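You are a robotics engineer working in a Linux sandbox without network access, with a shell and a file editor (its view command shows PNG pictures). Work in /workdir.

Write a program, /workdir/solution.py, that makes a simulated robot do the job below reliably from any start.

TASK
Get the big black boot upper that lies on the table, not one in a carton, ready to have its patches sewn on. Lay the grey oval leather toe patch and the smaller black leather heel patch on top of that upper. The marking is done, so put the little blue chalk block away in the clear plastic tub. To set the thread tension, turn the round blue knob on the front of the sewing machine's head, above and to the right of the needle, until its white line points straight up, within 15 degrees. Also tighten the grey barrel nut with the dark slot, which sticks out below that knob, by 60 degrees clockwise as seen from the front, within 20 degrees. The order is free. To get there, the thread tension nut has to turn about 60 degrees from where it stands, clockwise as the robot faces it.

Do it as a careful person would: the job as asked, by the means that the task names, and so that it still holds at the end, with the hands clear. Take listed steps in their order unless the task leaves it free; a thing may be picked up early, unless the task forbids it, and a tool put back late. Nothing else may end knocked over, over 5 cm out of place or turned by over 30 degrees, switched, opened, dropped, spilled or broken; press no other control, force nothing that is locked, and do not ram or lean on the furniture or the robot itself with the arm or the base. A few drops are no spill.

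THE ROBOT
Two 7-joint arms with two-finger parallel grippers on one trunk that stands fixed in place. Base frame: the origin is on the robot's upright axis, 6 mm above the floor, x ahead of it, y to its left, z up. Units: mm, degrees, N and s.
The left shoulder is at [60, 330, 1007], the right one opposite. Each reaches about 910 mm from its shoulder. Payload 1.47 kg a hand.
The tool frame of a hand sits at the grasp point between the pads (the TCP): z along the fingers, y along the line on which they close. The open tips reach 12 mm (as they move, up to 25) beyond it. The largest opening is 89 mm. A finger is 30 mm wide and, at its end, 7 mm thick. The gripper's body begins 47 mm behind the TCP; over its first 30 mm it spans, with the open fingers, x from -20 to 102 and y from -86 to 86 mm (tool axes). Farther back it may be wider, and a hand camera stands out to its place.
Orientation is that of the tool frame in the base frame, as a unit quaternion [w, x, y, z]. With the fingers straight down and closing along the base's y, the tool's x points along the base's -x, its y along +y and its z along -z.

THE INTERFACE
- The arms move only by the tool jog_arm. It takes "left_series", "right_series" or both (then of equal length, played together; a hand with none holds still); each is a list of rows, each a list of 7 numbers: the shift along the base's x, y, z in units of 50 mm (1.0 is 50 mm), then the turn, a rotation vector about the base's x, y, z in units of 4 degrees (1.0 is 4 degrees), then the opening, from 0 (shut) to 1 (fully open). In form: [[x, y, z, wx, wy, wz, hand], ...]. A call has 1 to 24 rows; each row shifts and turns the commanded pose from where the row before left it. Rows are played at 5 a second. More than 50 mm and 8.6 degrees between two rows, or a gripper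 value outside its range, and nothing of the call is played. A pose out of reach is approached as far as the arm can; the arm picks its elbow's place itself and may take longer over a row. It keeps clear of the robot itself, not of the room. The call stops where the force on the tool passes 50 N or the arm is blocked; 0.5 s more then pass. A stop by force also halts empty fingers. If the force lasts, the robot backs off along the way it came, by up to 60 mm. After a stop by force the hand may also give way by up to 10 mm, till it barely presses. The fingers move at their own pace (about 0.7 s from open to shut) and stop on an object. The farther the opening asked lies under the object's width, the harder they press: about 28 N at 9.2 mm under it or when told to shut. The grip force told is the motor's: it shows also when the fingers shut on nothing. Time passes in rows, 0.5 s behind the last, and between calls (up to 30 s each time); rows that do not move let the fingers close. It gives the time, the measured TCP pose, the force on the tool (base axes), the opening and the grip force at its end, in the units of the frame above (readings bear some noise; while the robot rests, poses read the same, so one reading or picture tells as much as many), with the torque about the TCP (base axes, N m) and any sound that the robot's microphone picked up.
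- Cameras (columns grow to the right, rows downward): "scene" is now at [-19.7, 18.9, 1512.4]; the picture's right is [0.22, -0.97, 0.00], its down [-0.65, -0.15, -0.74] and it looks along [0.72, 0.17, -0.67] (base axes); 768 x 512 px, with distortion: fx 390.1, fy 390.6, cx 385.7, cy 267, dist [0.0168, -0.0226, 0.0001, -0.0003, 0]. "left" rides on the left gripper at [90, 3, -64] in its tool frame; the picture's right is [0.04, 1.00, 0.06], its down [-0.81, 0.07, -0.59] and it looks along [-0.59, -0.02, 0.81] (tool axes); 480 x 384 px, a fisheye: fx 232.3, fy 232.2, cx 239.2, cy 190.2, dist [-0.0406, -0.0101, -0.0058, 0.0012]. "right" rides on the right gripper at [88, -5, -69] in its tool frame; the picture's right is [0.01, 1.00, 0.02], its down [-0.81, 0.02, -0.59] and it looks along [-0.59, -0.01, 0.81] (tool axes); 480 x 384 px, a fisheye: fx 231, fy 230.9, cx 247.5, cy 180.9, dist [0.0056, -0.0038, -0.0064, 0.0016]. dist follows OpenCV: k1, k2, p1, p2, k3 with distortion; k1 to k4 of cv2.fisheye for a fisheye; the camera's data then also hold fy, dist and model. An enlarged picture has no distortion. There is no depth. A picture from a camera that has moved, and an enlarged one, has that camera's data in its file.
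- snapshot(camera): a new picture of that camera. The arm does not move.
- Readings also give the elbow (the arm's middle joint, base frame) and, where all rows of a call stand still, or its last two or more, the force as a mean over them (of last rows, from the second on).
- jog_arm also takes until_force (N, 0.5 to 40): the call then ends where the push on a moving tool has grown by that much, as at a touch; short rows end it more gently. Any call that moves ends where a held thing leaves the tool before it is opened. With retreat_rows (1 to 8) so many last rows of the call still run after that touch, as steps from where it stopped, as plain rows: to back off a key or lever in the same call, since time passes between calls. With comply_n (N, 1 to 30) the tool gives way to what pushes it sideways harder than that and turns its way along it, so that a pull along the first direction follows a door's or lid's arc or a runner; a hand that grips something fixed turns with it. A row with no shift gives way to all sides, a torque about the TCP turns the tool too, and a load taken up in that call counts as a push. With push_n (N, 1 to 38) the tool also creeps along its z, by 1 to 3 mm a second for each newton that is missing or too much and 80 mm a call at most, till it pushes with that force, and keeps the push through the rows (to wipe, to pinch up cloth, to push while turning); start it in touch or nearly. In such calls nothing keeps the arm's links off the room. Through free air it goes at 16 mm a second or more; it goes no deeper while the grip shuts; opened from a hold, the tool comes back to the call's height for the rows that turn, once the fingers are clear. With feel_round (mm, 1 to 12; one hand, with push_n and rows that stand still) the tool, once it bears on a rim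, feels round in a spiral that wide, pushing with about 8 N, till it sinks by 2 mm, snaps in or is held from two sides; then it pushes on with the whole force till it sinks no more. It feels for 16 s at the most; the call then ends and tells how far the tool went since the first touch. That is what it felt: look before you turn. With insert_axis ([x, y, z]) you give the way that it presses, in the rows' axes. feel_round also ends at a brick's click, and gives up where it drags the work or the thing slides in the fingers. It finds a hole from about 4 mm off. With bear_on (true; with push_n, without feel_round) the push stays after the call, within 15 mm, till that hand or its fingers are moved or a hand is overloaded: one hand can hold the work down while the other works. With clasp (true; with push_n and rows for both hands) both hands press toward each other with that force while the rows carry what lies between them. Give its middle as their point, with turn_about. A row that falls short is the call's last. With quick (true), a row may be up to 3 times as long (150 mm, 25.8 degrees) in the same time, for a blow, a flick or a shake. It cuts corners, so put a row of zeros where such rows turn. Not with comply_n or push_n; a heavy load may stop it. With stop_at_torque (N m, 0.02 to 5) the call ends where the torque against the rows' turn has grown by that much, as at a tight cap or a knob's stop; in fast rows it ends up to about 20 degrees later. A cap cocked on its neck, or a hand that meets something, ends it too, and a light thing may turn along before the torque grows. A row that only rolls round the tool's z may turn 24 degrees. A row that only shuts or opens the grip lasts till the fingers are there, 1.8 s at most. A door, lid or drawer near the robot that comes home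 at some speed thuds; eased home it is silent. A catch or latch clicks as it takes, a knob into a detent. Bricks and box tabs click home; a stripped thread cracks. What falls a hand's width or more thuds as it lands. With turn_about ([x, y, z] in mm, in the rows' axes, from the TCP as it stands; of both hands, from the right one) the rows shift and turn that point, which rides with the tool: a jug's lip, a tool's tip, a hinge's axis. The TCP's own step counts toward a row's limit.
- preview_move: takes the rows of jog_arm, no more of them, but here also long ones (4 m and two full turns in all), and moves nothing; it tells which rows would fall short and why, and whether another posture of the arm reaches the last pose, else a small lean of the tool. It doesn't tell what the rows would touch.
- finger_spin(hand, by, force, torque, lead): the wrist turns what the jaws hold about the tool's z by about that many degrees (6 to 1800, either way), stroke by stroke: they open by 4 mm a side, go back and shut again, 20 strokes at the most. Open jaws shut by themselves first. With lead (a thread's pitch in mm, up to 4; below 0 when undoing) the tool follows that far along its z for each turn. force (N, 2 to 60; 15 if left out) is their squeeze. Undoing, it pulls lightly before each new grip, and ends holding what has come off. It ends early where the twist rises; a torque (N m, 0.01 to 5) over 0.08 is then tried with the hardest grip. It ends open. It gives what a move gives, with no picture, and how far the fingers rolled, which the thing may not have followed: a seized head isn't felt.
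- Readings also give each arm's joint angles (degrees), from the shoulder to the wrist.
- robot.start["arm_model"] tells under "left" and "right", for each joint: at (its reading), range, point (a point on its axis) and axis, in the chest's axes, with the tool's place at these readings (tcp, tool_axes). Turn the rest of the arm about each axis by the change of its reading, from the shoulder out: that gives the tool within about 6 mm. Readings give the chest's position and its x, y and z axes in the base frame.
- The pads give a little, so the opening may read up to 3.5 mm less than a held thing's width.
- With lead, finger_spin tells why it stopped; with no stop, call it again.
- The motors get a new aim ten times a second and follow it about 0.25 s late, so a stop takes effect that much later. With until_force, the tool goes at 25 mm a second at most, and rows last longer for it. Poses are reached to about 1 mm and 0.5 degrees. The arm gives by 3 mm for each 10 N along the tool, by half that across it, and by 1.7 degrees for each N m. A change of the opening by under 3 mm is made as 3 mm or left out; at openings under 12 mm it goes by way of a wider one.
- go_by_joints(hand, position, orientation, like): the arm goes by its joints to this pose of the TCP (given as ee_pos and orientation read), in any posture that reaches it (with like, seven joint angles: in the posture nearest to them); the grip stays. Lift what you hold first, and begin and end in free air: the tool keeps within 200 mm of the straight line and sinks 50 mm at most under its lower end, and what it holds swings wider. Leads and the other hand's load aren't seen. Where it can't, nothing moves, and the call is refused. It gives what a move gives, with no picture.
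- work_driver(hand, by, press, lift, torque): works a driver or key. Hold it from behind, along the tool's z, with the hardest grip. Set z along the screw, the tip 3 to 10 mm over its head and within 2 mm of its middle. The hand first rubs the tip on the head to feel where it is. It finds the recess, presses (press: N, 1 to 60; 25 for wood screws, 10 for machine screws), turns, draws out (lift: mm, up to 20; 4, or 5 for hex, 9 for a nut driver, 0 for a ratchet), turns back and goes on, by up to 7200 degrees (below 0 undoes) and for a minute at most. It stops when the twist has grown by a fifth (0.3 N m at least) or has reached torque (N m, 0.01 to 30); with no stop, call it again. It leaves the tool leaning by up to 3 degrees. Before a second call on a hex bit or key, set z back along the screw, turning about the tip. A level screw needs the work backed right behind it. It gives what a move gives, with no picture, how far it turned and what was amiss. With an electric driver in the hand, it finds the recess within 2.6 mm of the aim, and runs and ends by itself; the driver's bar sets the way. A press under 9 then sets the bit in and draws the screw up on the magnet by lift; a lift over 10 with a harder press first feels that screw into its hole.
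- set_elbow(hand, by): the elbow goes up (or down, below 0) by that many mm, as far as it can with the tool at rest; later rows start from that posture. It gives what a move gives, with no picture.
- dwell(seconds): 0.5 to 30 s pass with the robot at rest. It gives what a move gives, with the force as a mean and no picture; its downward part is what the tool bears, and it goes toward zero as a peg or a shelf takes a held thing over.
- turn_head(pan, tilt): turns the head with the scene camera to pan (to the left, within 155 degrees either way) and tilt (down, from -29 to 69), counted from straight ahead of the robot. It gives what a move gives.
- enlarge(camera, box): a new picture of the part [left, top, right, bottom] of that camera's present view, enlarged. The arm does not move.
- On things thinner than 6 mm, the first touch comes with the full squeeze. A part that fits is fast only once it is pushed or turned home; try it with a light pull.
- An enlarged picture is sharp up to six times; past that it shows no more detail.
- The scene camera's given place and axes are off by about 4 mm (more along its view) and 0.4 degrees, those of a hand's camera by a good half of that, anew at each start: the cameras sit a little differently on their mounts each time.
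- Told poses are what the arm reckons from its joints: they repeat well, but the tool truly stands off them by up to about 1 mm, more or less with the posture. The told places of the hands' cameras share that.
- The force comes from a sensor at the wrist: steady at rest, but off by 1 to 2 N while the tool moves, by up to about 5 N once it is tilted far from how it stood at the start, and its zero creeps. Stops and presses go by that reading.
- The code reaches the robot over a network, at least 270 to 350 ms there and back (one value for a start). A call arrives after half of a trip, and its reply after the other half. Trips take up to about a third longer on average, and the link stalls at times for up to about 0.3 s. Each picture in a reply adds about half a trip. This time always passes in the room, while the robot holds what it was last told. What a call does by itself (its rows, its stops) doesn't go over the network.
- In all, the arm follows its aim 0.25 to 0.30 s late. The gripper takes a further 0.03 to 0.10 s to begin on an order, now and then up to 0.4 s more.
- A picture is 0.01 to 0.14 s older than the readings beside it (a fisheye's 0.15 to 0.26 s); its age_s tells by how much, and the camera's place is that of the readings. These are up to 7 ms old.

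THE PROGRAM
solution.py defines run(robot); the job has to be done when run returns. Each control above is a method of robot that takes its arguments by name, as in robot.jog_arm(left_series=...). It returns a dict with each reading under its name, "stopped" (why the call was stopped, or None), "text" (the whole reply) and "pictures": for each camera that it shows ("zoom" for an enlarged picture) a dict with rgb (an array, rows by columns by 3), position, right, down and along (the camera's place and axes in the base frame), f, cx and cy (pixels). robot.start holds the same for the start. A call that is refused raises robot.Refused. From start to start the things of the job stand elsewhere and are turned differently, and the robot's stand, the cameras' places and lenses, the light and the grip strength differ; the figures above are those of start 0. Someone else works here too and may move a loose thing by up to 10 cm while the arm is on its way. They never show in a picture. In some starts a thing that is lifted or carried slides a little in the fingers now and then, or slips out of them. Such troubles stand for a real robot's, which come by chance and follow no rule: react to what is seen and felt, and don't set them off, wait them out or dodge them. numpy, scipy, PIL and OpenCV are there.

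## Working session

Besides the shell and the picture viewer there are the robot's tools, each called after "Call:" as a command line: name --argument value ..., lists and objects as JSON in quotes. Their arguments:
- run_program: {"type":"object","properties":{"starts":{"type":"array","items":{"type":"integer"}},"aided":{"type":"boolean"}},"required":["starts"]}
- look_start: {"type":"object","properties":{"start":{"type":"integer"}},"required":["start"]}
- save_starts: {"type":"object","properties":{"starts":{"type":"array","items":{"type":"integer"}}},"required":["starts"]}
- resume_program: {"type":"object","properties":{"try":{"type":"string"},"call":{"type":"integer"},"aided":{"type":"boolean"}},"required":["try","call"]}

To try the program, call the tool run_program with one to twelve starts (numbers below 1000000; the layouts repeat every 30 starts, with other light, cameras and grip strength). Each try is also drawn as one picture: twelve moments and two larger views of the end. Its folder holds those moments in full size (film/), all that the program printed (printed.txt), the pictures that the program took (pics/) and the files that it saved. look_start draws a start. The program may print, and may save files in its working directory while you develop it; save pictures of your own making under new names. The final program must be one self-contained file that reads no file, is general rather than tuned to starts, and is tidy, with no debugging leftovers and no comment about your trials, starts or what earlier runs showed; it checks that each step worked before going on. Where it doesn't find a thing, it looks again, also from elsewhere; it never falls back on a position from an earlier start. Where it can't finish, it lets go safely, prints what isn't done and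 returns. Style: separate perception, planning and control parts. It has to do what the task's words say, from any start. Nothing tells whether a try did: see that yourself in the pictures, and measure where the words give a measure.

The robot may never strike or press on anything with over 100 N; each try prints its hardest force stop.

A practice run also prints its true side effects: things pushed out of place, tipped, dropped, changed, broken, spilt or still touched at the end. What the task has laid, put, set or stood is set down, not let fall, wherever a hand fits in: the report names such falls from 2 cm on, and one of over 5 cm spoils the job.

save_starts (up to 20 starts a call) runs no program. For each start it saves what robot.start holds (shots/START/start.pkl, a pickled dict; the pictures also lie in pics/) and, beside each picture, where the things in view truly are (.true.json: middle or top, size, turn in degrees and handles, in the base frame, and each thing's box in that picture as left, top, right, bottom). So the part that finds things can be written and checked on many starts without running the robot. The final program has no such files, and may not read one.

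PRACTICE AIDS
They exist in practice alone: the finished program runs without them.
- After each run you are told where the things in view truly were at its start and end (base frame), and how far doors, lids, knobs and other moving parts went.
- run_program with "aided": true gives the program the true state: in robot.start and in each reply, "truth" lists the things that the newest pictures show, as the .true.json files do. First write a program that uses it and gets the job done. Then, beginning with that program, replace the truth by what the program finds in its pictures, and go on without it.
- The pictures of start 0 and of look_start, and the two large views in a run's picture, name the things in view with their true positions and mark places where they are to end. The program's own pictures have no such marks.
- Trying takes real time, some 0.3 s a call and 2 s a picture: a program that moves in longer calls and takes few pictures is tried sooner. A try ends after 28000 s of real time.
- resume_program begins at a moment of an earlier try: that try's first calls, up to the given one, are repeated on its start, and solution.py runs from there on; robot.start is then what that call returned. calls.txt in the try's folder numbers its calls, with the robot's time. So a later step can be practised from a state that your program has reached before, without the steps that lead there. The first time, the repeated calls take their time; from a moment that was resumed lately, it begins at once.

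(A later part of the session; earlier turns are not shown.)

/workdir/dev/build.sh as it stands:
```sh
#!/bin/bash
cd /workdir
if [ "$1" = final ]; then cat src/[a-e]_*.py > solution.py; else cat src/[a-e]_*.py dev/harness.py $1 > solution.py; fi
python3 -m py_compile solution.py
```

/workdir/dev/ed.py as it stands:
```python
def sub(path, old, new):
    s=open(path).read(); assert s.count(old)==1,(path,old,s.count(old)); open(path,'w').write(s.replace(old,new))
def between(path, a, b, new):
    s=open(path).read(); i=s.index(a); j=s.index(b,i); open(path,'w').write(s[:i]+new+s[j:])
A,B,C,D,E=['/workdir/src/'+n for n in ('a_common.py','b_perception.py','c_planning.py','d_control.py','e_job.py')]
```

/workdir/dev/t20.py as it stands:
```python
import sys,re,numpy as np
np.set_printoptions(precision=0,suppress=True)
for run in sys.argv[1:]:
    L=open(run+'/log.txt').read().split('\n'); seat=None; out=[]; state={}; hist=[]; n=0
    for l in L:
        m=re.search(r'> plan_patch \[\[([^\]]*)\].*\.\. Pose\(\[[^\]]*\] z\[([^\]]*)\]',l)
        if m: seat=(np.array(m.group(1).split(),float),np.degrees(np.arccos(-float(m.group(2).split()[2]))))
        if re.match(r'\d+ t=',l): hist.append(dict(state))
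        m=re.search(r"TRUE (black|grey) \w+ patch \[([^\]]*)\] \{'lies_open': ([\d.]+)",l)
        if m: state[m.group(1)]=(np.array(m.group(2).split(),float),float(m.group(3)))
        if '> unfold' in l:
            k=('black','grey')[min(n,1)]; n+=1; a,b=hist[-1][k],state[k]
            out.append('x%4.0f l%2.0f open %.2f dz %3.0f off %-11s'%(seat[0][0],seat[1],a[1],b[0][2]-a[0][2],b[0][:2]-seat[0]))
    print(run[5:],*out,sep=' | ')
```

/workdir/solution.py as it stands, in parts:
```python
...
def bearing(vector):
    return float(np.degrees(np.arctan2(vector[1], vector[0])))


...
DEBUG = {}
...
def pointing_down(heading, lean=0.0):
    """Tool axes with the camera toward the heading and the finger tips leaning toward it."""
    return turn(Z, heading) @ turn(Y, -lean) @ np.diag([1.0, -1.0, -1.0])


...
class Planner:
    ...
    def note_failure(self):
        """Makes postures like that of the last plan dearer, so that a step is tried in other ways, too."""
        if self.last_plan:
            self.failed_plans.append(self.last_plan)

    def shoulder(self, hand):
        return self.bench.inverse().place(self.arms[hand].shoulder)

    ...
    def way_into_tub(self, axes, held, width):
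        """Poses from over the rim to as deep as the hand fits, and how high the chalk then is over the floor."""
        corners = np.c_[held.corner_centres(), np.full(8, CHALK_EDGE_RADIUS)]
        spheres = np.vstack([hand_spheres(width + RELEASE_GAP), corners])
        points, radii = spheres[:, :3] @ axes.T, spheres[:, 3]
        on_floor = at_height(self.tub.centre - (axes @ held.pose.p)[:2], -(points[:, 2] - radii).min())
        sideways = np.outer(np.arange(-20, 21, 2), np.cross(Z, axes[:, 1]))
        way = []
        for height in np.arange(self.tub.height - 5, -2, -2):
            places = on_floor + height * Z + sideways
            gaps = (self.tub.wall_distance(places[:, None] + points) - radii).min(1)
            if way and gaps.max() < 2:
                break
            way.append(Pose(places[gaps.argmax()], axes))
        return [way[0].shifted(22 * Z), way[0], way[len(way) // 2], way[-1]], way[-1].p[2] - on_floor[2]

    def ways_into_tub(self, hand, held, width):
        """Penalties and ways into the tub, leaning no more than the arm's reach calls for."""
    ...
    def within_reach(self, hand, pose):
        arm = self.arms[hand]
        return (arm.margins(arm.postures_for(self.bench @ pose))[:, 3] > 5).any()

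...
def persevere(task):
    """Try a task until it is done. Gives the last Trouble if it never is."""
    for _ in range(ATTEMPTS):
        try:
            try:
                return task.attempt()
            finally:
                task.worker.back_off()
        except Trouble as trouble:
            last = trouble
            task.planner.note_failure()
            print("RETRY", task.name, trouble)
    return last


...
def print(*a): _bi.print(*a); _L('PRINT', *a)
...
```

Call:
run_program --starts '[73,63,30,62]' --aided true

```text
start 73: the program ran to its end; ended at 368 s after 204 calls; force stops 0; side effects: none; picture: runs/033_start73/film.png
truly, at the start (base frame, mm): grey toe patch middle [545.0, -218.0, 757.0], its own corners [[518.0, -265.0, 757.0], [584.0, -255.0, 757.0], [561.0, -172.0, 757.0], [516.0, -179.0, 757.0]], 100% lying open; boot upper at the machine middle [638.0, 231.0, 774.0], its own corners [[404.0, 270.0, 701.0], [416.0, 19.0, 715.0], [893.0, 185.0, 760.0], [757.0, 383.0, 757.0]], 93% lying open; black heel patch middle [535.0, -68.0, 757.0], its own corners [[508.0, -113.0, 757.0], [568.0, -109.0, 757.0], [554.0, -23.0, 757.0], [511.0, -26.0, 757.0]], 100% lying open; blue chalk holder middle [673.0, 445.0, 770.0], turned -55.0 degrees; clear tub middle [789.0, 527.0, 794.0], turned 153.0 degrees; blue pre-tension knob middle [622.0, 16.0, 1124.0], turned to -70.0 degrees (shut -90.0, open 90.0); thread tension nut middle [620.0, 62.0, 1052.0], turned to 0.0 degrees (shut -90.0, open 90.0); counter reset key middle [642.0, -204.0, 1116.0], slid to -0.0 (shut 0.0, open 2.0); back-tack key middle [644.0, -240.0, 1116.0], slid to -0.0 (shut 0.0, open 2.0); power switch middle [644.0, -279.0, 1118.0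], turned to 12.0 degrees (shut -12.0, open 12.0); large stitch key middle [644.0, 79.0, 1009.0], slid to -0.0 (shut 0.0, open 2.0)
truly, at the end (base frame, mm): grey toe patch middle [534.0, 197.0, 786.0], its own corners [[525.0, 144.0, 781.0], [583.0, 175.0, 790.0], [533.0, 245.0, 791.0], [495.0, 224.0, 780.0]], 100% lying open; boot upper at the machine middle [635.0, 232.0, 772.0], its own corners [[400.0, 276.0, 701.0], [414.0, 25.0, 706.0], [889.0, 184.0, 757.0], [756.0, 384.0, 757.0]], 92% lying open; black heel patch middle [630.0, 235.0, 799.0], its own corners [[607.0, 190.0, 787.0], [665.0, 200.0, 783.0], [646.0, 279.0, 811.0], [603.0, 273.0, 810.0]], 100% lying open; blue chalk holder middle [799.0, 533.0, 774.0], turned -46.0 degrees; clear tub middle [789.0, 527.0, 794.0], turned 153.0 degrees; blue pre-tension knob middle [622.0, 16.0, 1124.0], turned to -0.9 degrees (shut -90.0, open 90.0); thread tension nut middle [620.0, 62.0, 1052.0], turned to 59.7 degrees (shut -90.0, open 90.0)
truly, parts that move: blue pre-tension knob turns from -90 (shut) to 90 (open) degrees: -70 at the start, -70 to -0.9 on the way, -0.9 at the end; thread tension nut turns from -90 (shut) to 90 (open) degrees: 0 at the start, 0 to 59.7 on the way, 59.7 at the end; counter reset key slides from 0 (shut) to 2 (open) mm: -0 at the start, -0 to -0 on the way, -0 at the end; back-tack key slides from 0 (shut) to 2 (open) mm: -0 at the start, -0 to -0 on the way, -0 at the end; power switch turns from -12 (shut) to 12 (open) degrees: 12 at the start, 12 to 12 on the way, 12 at the end; large stitch key slides from 0 (shut) to 2 (open) mm: -0 at the start, -0 to -0 on the way, -0 at the end; thread take-up slides from 0 (shut) to 45 (open) mm: -0 at the start, -0 to -0 on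 the way, -0 at the end; half-stitch key slides from 0 (shut) to 2 (open) mm: -0 at the start, -0 to -0 on the way, -0 at the end
RETRY putting the chalk into the tub the chalk is no longer where it was

start 63: the program ran to its end; ended at 307 s after 169 calls; force stops 0; side effects: none; picture: runs/033_start63/film.png
truly, at the start (base frame, mm): grey toe patch middle [631.0, -245.0, 759.0], its own corners [[605.0, -293.0, 759.0], [670.0, -282.0, 759.0], [646.0, -200.0, 759.0], [602.0, -207.0, 759.0]], 100% lying open; boot upper at the machine middle [718.0, 204.0, 776.0], its own corners [[483.0, 240.0, 704.0], [499.0, -11.0, 718.0], [974.0, 161.0, 763.0], [836.0, 358.0, 759.0]], 93% lying open; black heel patch middle [619.0, -96.0, 759.0], its own corners [[593.0, -141.0, 759.0], [652.0, -137.0, 759.0], [638.0, -51.0, 759.0], [594.0, -54.0, 759.0]], 100% lying open; blue chalk holder middle [681.0, 472.0, 772.0], turned 45.0 degrees; clear tub middle [808.0, 523.0, 796.0], turned -2.0 degrees; blue pre-tension knob middle [705.0, -11.0, 1126.0], turned to -70.0 degrees (shut -90.0, open 90.0); thread tension nut middle [703.0, 35.0, 1055.0], turned to 0.0 degrees (shut -90.0, open 90.0); counter reset key middle [727.0, -231.0, 1118.0], slid to -0.0 (shut 0.0, open 2.0); back-tack key middle [730.0, -267.0, 1118.0], slid to -0.0 (shut 0.0, open 2.0); power switch middle [731.0, -306.0, 1121.0], turned to 12.0 degrees (shut -12.0, open 12.0); large stitch key middle [726.0, 53.0, 1011.0], slid to -0.0 (shut 0.0, open 2.0)
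truly, at the end (base frame, mm): grey toe patch middle [626.0, 155.0, 788.0], its own corners [[615.0, 103.0, 782.0], [675.0, 132.0, 787.0], [627.0, 203.0, 794.0], [587.0, 184.0, 786.0]], 100% lying open; boot upper at the machine middle [711.0, 209.0, 773.0], its own corners [[479.0, 254.0, 699.0], [493.0, 2.0, 702.0], [965.0, 160.0, 759.0], [832.0, 360.0, 759.0]], 92% lying open; black heel patch middle [704.0, 212.0, 801.0], its own corners [[669.0, 174.0, 792.0], [728.0, 168.0, 784.0], [732.0, 251.0, 811.0], [688.0, 256.0, 814.0]], 100% lying open; blue chalk holder middle [826.0, 528.0, 776.0], turned 13.0 degrees; clear tub middle [811.0, 524.0, 796.0], turned -2.0 degrees; blue pre-tension knob middle [705.0, -11.0, 1126.0], turned to 0.1 degrees (shut -90.0, open 90.0); thread tension nut middle [703.0, 35.0, 1055.0], turned to 59.8 degrees (shut -90.0, open 90.0)
truly, parts that move: blue pre-tension knob turns from -90 (shut) to 90 (open) degrees: -70 at the start, -70.1 to 0.1 on the way, 0.1 at the end; thread tension nut turns from -90 (shut) to 90 (open) degrees: 0 at the start, -0.1 to 59.8 on the way, 59.8 at the end; counter reset key slides from 0 (shut) to 2 (open) mm: -0 at the start, -0 to -0 on the way, -0 at the end; back-tack key slides from 0 (shut) to 2 (open) mm: -0 at the start, -0 to -0 on the way, -0 at the end; power switch turns from -12 (shut) to 12 (open) degrees: 12 at the start, 12 to 12 on the way, 12 at the end; large stitch key slides from 0 (shut) to 2 (open) mm: -0 at the start, -0 to -0 on the way, -0 at the end; thread take-up slides from 0 (shut) to 45 (open) mm: -0 at the start, -0 to -0 on the way, -0 at the end; half-stitch key slides from 0 (shut) to 2 (open) mm: -0 at the start, -0 to -0 on the way, -0 at the end

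start 30: the program ran to its end; ended at 347 s after 197 calls; force stops 0; side effects: none; picture: runs/033_start30/film.png
truly, at the start (base frame, mm): grey toe patch middle [575.0, -268.0, 755.0], its own corners [[545.0, -313.0, 755.0], [612.0, -307.0, 755.0], [593.0, -223.0, 755.0], [548.0, -227.0, 755.0]], 100% lying open; boot upper at the machine middle [693.0, 175.0, 772.0], its own corners [[461.0, 227.0, 700.0], [459.0, -24.0, 714.0], [945.0, 114.0, 759.0], [821.0, 320.0, 755.0]], 93% lying open; black heel patch middle [574.0, -118.0, 755.0], its own corners [[544.0, -161.0, 755.0], [604.0, -161.0, 755.0], [595.0, -74.0, 755.0], [551.0, -74.0, 755.0]], 100% lying open; blue chalk holder middle [563.0, 477.0, 769.0], turned 151.0 degrees; clear tub middle [820.0, 436.0, 794.0], turned -152.0 degrees; blue pre-tension knob middle [665.0, -39.0, 1122.0], turned to -70.0 degrees (shut -90.0, open 90.0); thread tension nut middle [666.0, 8.0, 1051.0], turned to 0.0 degrees (shut -90.0, open 90.0); counter reset key middle [672.0, -260.0, 1114.0], slid to -0.0 (shut 0.0, open 2.0); back-tack key middle [672.0, -296.0, 1114.0], slid to -0.0 (shut 0.0, open 2.0); power switch middle [670.0, -335.0, 1117.0], turned to 12.0 degrees (shut -12.0, open 12.0); large stitch key middle [691.0, 23.0, 1007.0], slid to -0.0 (shut 0.0, open 2.0); stitch length dial middle [686.0, -292.0, 1014.0], turned to 0.0 degrees (shut -60.0, open 60.0)
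truly, at the end (base frame, mm): grey toe patch middle [598.0, 138.0, 785.0], its own corners [[592.0, 85.0, 781.0], [649.0, 120.0, 787.0], [594.0, 186.0, 791.0], [557.0, 163.0, 781.0]], 100% lying open; boot upper at the machine middle [690.0, 177.0, 770.0], its own corners [[458.0, 235.0, 699.0], [457.0, -17.0, 704.0], [941.0, 114.0, 756.0], [819.0, 321.0, 755.0]], 92% lying open; black heel patch middle [687.0, 172.0, 796.0], its own corners [[654.0, 132.0, 786.0], [712.0, 130.0, 777.0], [712.0, 212.0, 807.0], [668.0, 215.0, 809.0]], 100% lying open; blue chalk holder middle [859.0, 430.0, 767.0], turned 7.0 degrees; clear tub middle [845.0, 428.0, 794.0], turned -144.0 degrees; blue pre-tension knob middle [665.0, -39.0, 1122.0], turned to -0.8 degrees (shut -90.0, open 90.0); thread tension nut middle [666.0, 8.0, 1051.0], turned to 60.1 degrees (shut -90.0, open 90.0)
truly, parts that move: blue pre-tension knob turns from -90 (shut) to 90 (open) degrees: -70 at the start, -70 to -0.8 on the way, -0.8 at the end; thread tension nut turns from -90 (shut) to 90 (open) degrees: 0 at the start, 0 to 60.1 on the way, 60.1 at the end; counter reset key slides from 0 (shut) to 2 (open) mm: -0 at the start, -0 to -0 on the way, -0 at the end; back-tack key slides from 0 (shut) to 2 (open) mm: -0 at the start, -0 to -0 on the way, -0 at the end; power switch turns from -12 (shut) to 12 (open) degrees: 12 at the start, 12 to 12 on the way, 12 at the end; large stitch key slides from 0 (shut) to 2 (open) mm: -0 at the start, -0 to -0 on the way, -0 at the end; stitch length dial turns from -60 (shut) to 60 (open) degrees: 0 at the start, 0 to 0 on the way, 0 at the end; thread take-up slides from 0 (shut) to 45 (open) mm: -0 at the start, -0 to -0 on the way, -0 at the end
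RETRY putting the chalk into the tub it slipped out of the fingers

start 62: the program ran to its end; ended at 353 s after 188 calls; force stops 0; side effects: none; picture: runs/033_start62/film.png
truly, at the start (base frame, mm): grey toe patch middle [605.0, 260.0, 769.0], its own corners [[617.0, 207.0, 769.0], [659.0, 259.0, 769.0], [586.0, 304.0, 769.0], [558.0, 269.0, 769.0]], 100% lying open; boot upper at the machine middle [373.0, 654.0, 786.0], its own corners [[173.0, 526.0, 713.0], [351.0, 348.0, 727.0], [592.0, 792.0, 772.0], [358.0, 847.0, 769.0]], 93% lying open; black heel patch middle [497.0, 364.0, 769.0], its own corners [[508.0, 313.0, 769.0], [549.0, 355.0, 769.0], [481.0, 410.0, 769.0], [451.0, 379.0, 769.0]], 100% lying open; blue chalk holder middle [273.0, 926.0, 782.0], turned 21.0 degrees; clear tub middle [136.0, 904.0, 807.0], turned -6.0 degrees; blue pre-tension knob middle [505.0, 484.0, 1136.0], turned to -70.0 degrees (shut -90.0, open 90.0); thread tension nut middle [473.0, 518.0, 1064.0], turned to 0.0 degrees (shut -90.0, open 90.0); needle lamp key middle [492.0, 533.0, 1038.0], slid to -0.0 (shut 0.0, open 2.0); large stitch key middle [479.0, 546.0, 1021.0], slid to -0.0 (shut 0.0, open 2.0)
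truly, at the end (base frame, mm): grey toe patch middle [314.0, 561.0, 798.0], its own corners [[334.0, 511.0, 791.0], [367.0, 568.0, 801.0], [288.0, 601.0, 805.0], [266.0, 564.0, 792.0]], 100% lying open; boot upper at the machine middle [368.0, 653.0, 784.0], its own corners [[164.0, 529.0, 712.0], [344.0, 352.0, 716.0], [589.0, 788.0, 769.0], [356.0, 847.0, 769.0]], 92% lying open; black heel patch middle [351.0, 646.0, 812.0], its own corners [[353.0, 594.0, 803.0], [400.0, 631.0, 799.0], [344.0, 693.0, 823.0], [308.0, 667.0, 822.0]], 100% lying open; blue chalk holder middle [138.0, 903.0, 786.0], turned 87.0 degrees; clear tub middle [136.0, 903.0, 807.0], turned -6.0 degrees; blue pre-tension knob middle [505.0, 484.0, 1136.0], turned to -0.5 degrees (shut -90.0, open 90.0); thread tension nut middle [473.0, 518.0, 1064.0], turned to 59.7 degrees (shut -90.0, open 90.0)
truly, parts that move: blue pre-tension knob turns from -90 (shut) to 90 (open) degrees: -70 at the start, -70 to -0.5 on the way, -0.5 at the end; thread tension nut turns from -90 (shut) to 90 (open) degrees: 0 at the start, 0 to 59.7 on the way, 59.7 at the end; needle lamp key slides from 0 (shut) to 2 (open) mm: -0 at the start, -0 to -0 on the way, -0 at the end; large stitch key slides from 0 (shut) to 2 (open) mm: -0 at the start, -0 to -0 on the way, -0 at the end; thread take-up slides from 0 (shut) to 45 (open) mm: -0 at the start, -0 to -0 on the way, -0 at the end; half-stitch key slides from 0 (shut) to 2 (open) mm: -0 at the start, -0 to -0 on the way, -0 at the end; needle bar slides from 0 (shut) to 28 (open) mm: -0 at the start, -0 to -0 on the way, -0 at the end; presser bar slides from 0 (shut) to 12 (open) mm: -0 at the start, -0 to -0 on the way, -0 at the end
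```

```bash
cd /workdir && python3 dev/t20.py runs/033_*; n=$(grep -n "PRINT RETRY" runs/033_start30/log.txt | cut -d: -f1); sed -n "$((n-9)),$((n+62))p" runs/033_start30/log.txt | grep -v -E "route|snapshot|enlarge|plan_overview|sight_" | cut -c1-190
```

```text
033_start30 | x   9 l20 open 1.00 dz   0 off [  6. -20.] | x -80 l11 open 1.00 dz   0 off [ 4. -9.]  
033_start62 | x   3 l20 open 1.00 dz   0 off [ -2. -10.] | x -88 l11 open 1.00 dz   0 off [0. 0.]    
033_start63 | x   8 l20 open 1.00 dz   0 off [  0. -12.] | x -81 l20 open 1.00 dz   0 off [  3. -16.]
033_start73 | x   4 l30 open 1.00 dz   0 off [ 11. -14.] | x -88 l11 open 1.00 dz   0 off [ 2. -5.]  
  > take [left, Chalk([-0.2 -0.1 25.3] h-0 [28.3 17.1 28.3])] (1.3s) 
81 t=139 jog l [-108.7  515.2  135.2] F [0.1, -0.2, -0.5] w 17.6 q [-16  15   0 111   0  54 -44]  
     TRUE blue chalk holder [-110.7  517.2  110.6] {'yaw': 152.0, 'tilt': 0} 
  > plan_chalk_release [[Pose([144.  475.  136.7] z[ 0.26  0.04 -0.97] x[0.96 0.13 0.26])], [Pose([144.  475.  136.7] z[ 0.26  0.04 -0.97] x[0.96 0.13 0.26]), Pose([144.  475.  114.7] z[ 0.2
82 t=141 jog l [ 89.5 484.7 137.1] F [0.3, -0.1, 0.0] w 0.0 q [ -8  44  -2  69   4  55 -11]  heard: thud | stopped in row 8 (left hand): the held thing left the tool; the commanded pose is n
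     TRUE blue chalk holder [110.3 489.8   8.6] {'yaw': 6.0, 'tilt': 90} 
     TRUE clear tub [165.3 466.7  39.6] {'yaw': -146.0, 'tilt': 0} 
  ! carry_to_tub TROUBLE it slipped out of the fingers
  ! attempt TROUBLE it slipped out of the fingers
PRINT RETRY putting the chalk into the tub it slipped out of the fingers
83 t=144 go_ l [-79.3 499.6 329.5] F [0.2, -0.2, -0.5] w 0.0 q [-16 -10   0 124  19  31 -29]  
84 t=145 jog l [-80.4 499.8 330.7] F [0.5, -0.4, -0.2] w 88.8 q [-16 -11   0 124  19  31 -28]  
  > find_chalk Chalk([115.3 490.6   8.3] h101 [27.6 27.6 16.6]) (0.3s) 
  > find_chalk Chalk([113.7 489.4   8.6] h96 [28.6 28.6 17.3]) (0.2s) 
  > find_tub Tub([174.6 466.9] 0.980) (1.0s) {'tub': 0.89}
  > find_tub None (0.6s) {'tub': 0.74}
90 t=152 go_ l [ 69.6 560.2 329.8] F [0.3, -0.4, -0.1] w 88.8 q [-17  21  -1  86  18  38 -28]  
91 t=153 jog l [ 69.6 560.2 329.7] F [0.2, -0.5, -0.1] w 88.8 q [-17  21  -1  86  18  38 -28]  
  > find_chalk Chalk([114.6 490.3   8.5] h95 [28.1 28.1 17. ]) (0.3s) 
  > find_chalk Chalk([113.6 489.2   8.7] h96 [28.7 28.7 17.3]) (0.2s) 
  > find_tub Tub([169.3 467.1] 1.016) (1.0s) {'tub': 0.94}
  > find_tub Tub([167.8 466.7] 1.026) (0.6s) {'tub': 0.87}
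  > survey Chalk([113.6 489.2   8.7] h96 [28.7 28.7 17.3]) (4.2s) 
  > plan_chalk_grip Plan(left q[-12.  35.   0.  87.  11.  39. -28.] Pose([ 68.3 496.3 135. ] z[ 0.34 -0.05 -0.94] x[ 0.93 -0.15  0.34]) .. Pose([105.2 490.5  32.5] z[ 0.34 -0.05 -0.94] x[ 0.
97 t=159 go_ l [ 67.5 496.9 135.2] F [-0.4, -0.3, -0.2] w 88.8 q [-12  35  -1  87  12  39 -29]  
98 t=160 jog l [ 68.4 495.5 135. ] F [0.1, -0.4, 0.1] w 88.8 q [-12  35  -1  87  12  40 -29]  
  > find_tub Tub([166.5 465.4] 1.018) (1.0s) {'tub': 0.81}
100 t=164 jog l [ 68.5 495.7 135. ] F [0.2, -0.4, 0.1] w 52.9 q [-11  35  -1  87  12  39 -28]  
101 t=167 jog l [ 90.3 492.9  75.1] F [0.1, -0.3, -0.2] w 52.9 q [-11  44   0  82  12  35 -28] {'until_force': 4.0} 
  > find_chalk Chalk([111.8 488.1   8.5] h95 [28.1 28.1 16.9]) (0.1s) 
104 t=171 jog l [104.  489.3  32.5] F [0.3, -0.3, -0.1] w 52.9 q [-11  51   0  78  12  33 -29] {'until_force': 4.0} 
105 t=173 jog l [103.9 489.5  32.9] F [0.4, -0.3, 0.4] w 29.7 q [-11  51   0  78  12  33 -29]  
     TRUE blue chalk holder [111.3 488.8   8.6] {'yaw': -10.0, 'tilt': 90} 
  > take [left, Chalk([-0.8  0.1 25.7] h-104 [28.1 28.1 16.9])] (1.3s) 
106 t=176 jog l [ 67.4 495.3 134.2] F [0.2, -0.4, -0.6] w 29.7 q [-12  35   0  87  11  39 -29]  
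     TRUE blue chalk holder [ 74.3 494.8 106.6] {'yaw': -9.0, 'tilt': 90} 
  > plan_chalk_release [[Pose([165.7 466.5 128.9] z[ 0.34  0.04 -0.94] x[0.93 0.11 0.34])], [Pose([165.7 466.5 128.9] z[ 0.34  0.04 -0.94] x[0.93 0.11 0.34]), Pose([165.7 466.5 106.9] z[ 0.3
107 t=178 jog l [165.3 466.  128.1] F [0.0, -0.4, -0.5] w 29.7 q [-4 59 -7 48  8 53 -3]  
     TRUE blue chalk holder [172.3 467.6 100.6] {'yaw': 7.0, 'tilt': 89} 
     TRUE blue chalk holder [173.3 467.6 102.6] {'yaw': 7.0, 'tilt': 89} 
  > find_tub Tub([168.4 466.2] 1.022) (0.6s) {'tub': 0.99}
  > check_tub Tub([168.4 466.2] 1.022) (0.6s) 
109 t=180 jog l [166.5 466.6 130.1] F [0.4, -0.4, -0.1] w 29.7 q [-4 60 -7 46  7 54 -3]  
     TRUE blue chalk holder [173.3 467.6 102.6] {'yaw': 7.0, 'tilt': 90} 
  > carry_to_tub [Pose([166.4 466.  128.9] z[ 0.34  0.04 -0.94] x[0.93 0.11 0.34]), Pose([166.4 466.  106.9] z[ 0.34  0.04 -0.94] x[0.93 0.11 0.34]), Pose([166.4 466.   82.9] z[ 0.34  0.04 -
110 t=184 jog l [177.  467.2  58.8] F [0.3, -0.3, -0.1] w 29.7 q [-4 69 -7 41  7 50 -2] {'until_force': 3.0} 
     TRUE blue chalk holder [184.3 468.6  31.6] {'yaw': 7.0, 'tilt': 90} 
     TRUE clear tub [168.3 466.6  39.6] {'yaw': -146.0, 'tilt': 0} 
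```

```bash
cd /workdir && cp -r src src_v5 && cat > /tmp/e5.py <<'EOF'
import sys,re; sys.path.insert(0,'/workdir/dev')
from ed import *
s=open(B).read()
s=re.sub(r'^ *DEBUG.*\n','',s,flags=re.M); open(B,'w').write(s.rstrip('\n')+'\n\n\n')
for p in (A,C,D): s=open(p).read(); open(p,'w').write(s.rstrip('\n')+'\n\n\n')
sub(E,'''            last = trouble
            task.planner.note_failure()
            print("RETRY", task.name, trouble)
''','''            print(f"Trouble in {task.name}: {trouble}.")
            task.planner.note_failure()
            last = trouble
''')
EOF
python3 /tmp/e5.py && dev/build.sh final && grep -n -i -E "debug|retry|truth|open\(" solution.py; awk 'length>120{print "long", FNR}' solution.py; wc -l solution.py; python3 - <<'EOF'
import ast,re
src=open('/workdir/solution.py').read(); t=ast.parse(src)
names=set()
for n in ast.walk(t):
    if isinstance(n,(ast.FunctionDef,ast.ClassDef)): names.add(n.name)
    if isinstance(n,ast.Name) and isinstance(n.ctx,ast.Store): names.add(n.id)
    if isinstance(n,ast.Attribute) and isinstance(n.ctx,ast.Store): names.add(n.attr)
    if isinstance(n,ast.alias): names.add(n.asname or n.name)
print('unused:',[n for n in names if len(re.findall(r'\b'+n+r'\b',src))<2])
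for f in ast.walk(t):
    if isinstance(f,ast.FunctionDef):
        loads={n.id for n in ast.walk(f) if isinstance(n,ast.Name) and isinstance(n.ctx,ast.Load)}
        st={n.id for n in ast.walk(f) if isinstance(n,ast.Name) and isinstance(n.ctx,ast.Store)}|{a.arg for a in f.args.args}
        u=st-loads-{'_','self'}
        if u: print(f.name,u)
EOF
grep -n -B3 -A22 "^def persevere" solution.py; grep -n -A12 "def ways_into_tub" solution.py; grep -n "ways_into_tub\|way_into_tub\|PATCH_AREA" solution.py
```

```text
1600 solution.py
unused: ['__matmul__']
1569-            raise Trouble("a patch lies beside the upper")
1570-
1571-
1572:def persevere(task):
1573-    """Try a task until it is done. Gives the last Trouble if it never is."""
1574-    for _ in range(ATTEMPTS):
1575-        try:
1576-            try:
1577-                return task.attempt()
1578-            finally:
1579-                task.worker.back_off()
1580-        except Trouble as trouble:
1581-            print(f"Trouble in {task.name}: {trouble}.")
1582-            task.planner.note_failure()
1583-            last = trouble
1584-    return last
1585-
1586-
1587-def run(robot):
1588-    worker = Worker(robot)
1589-    trouble = persevere(FindingTask(worker))
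1590-    if trouble:
1591-        print(f"Nothing of the job is done: {trouble}.")
1592-        return
1593-    for task in (KnobTask(worker), NutTask(worker), ChalkTask(worker), PatchTask(worker)):
1594-        trouble = persevere(task)
1024:    def ways_into_tub(self, hand, held, width):
1025-        """Penalties and ways into the tub, leaning no more than the arm's reach calls for."""
1026-        outward = bearing(self.tub.centre - self.shoulder(hand)[:2])
1027-        ways = []
1028-        for lean in range(0, 61, 5):
1029-            poses, fall = self.way_into_tub(pointing_down(outward, lean), held, width)
1030-            if all(self.within_reach(hand, pose) for pose in poses):
1031-                ways.append((fall / 30 + lean / 100, poses))
1032-            if len(ways) == 2:
1033-                break
1034-        return ways
1035-
1036-    def within_reach(self, hand, pose):
76:PATCH_AREA = (4000.0, 7800.0)
533:            if sheet.area < 2 * PATCH_AREA[1] and box_distance(at_height(sheet.centre, -100), TABLE_BOXES) < -14]
806:    return min(sheets, key=lambda sheet: (sheet.area < 0.7 * PATCH_AREA[0], np.linalg.norm(sheet.centre - place)))
1008:    def way_into_tub(self, axes, held, width):
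1024:    def ways_into_tub(self, hand, held, width):
1029:            poses, fall = self.way_into_tub(pointing_down(outward, lean), held, width)
1058:        for _, way in self.ways_into_tub(hand, held, width):
```

```bash
cd /workdir && cat > /tmp/e6.py <<'EOF'
import sys,re; sys.path.insert(0,'/workdir/dev')
from ed import *
sub(C,'"""Poses from over the rim to as deep as the hand fits, and how high the chalk then is over the floor."""','"""Poses from over the rim down to the floor, or to as deep as the hand fits."""')
sub(C,"way[len(way) // 2], way[-1]], way[-1].p[2] - on_floor[2]\n","way[len(way) // 2], way[-1]]\n")
between(C,'    def ways_into_tub(','    def within_reach(','''    def ways_into_tub(self, hand, held, width):
        """The two steepest ways into the tub that the arm's reach allows."""
        outward = bearing(self.tub.centre - self.shoulder(hand)[:2])
        ways = (self.way_into_tub(pointing_down(outward, lean), held, width) for lean in range(0, 61, 5))
        return itertools.islice((way for way in ways if all(self.within_reach(hand, pose) for pose in way)), 2)

''')
sub(C,"for _, way in self.ways_into_tub(hand, held, width):","for way in self.ways_into_tub(hand, held, width):")
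EOF
python3 /tmp/e6.py && dev/build.sh final && python3 dev/t2.py 0 15 2>&1 | cut -c1-140 | tail -16; md5sum solution.py
```

```text
0 knob left [  49.    7.    0.  116. -115.   57.   85.] (h-90 l90) (h-90 l90) 2 1.1s
0 nut right [  47.    8.    0.  126. -123.   60.   98.] (h90 l90) (h90 l90) 3 1.1s
0 heel left [  18.   58.   50.   56.  -41.   81. -122.] (h-180 l0) (h175 l20) 2 3.5s
0 toe right [ -39.   21.   50.  112.  -19.   56. -160.] (h-180 l0) (h-165 l20) 2 2.6s
0 over left [-16. -11.   0. 125.  19.  30. -28.] (h0 l38) (h0 l38) 1 0.1s
0 chalk left [-16.  15.   0. 111.   0.  54. -45.] (h-30 l0) (h-30 l0) 1 0.1s
0 tub 1 (h7 l15) w 18.0 fall 12 0.1s
15 knob left [  18.  -37.    0.  146.  -71.   85. -120.] (h127 l71) (h118 l88) 3 2.0s
15 nut left [  18.  -22.    0.  158.  -84.   96. -133.] (h118 l90) (h125 l108) 4 1.9s
15 heel left [  40.  -12.  -50.  139.  -12.   49. -129.] (h-180 l0) (h175 l20) 3 5.6s
15 toe left [  49.   19.  -50.  115.   18.   54. -138.] (h-180 l0) (h175 l10) 4 3.1s
15 over left [-110.  -22.    0.  131.   39.   56.  -76.] (h0 l38) (h0 l38) 1 0.1s
15 chalk left [-90.  -6.   0. 138.  -0.  48.  62.] (h100 l0) (h100 l0) 1 0.2s
15 tub 1 (h30 l10) w 17.0 fall 10 0.1s
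3da5a0d01b8d3f87926e4a82649e99f1  solution.py
```

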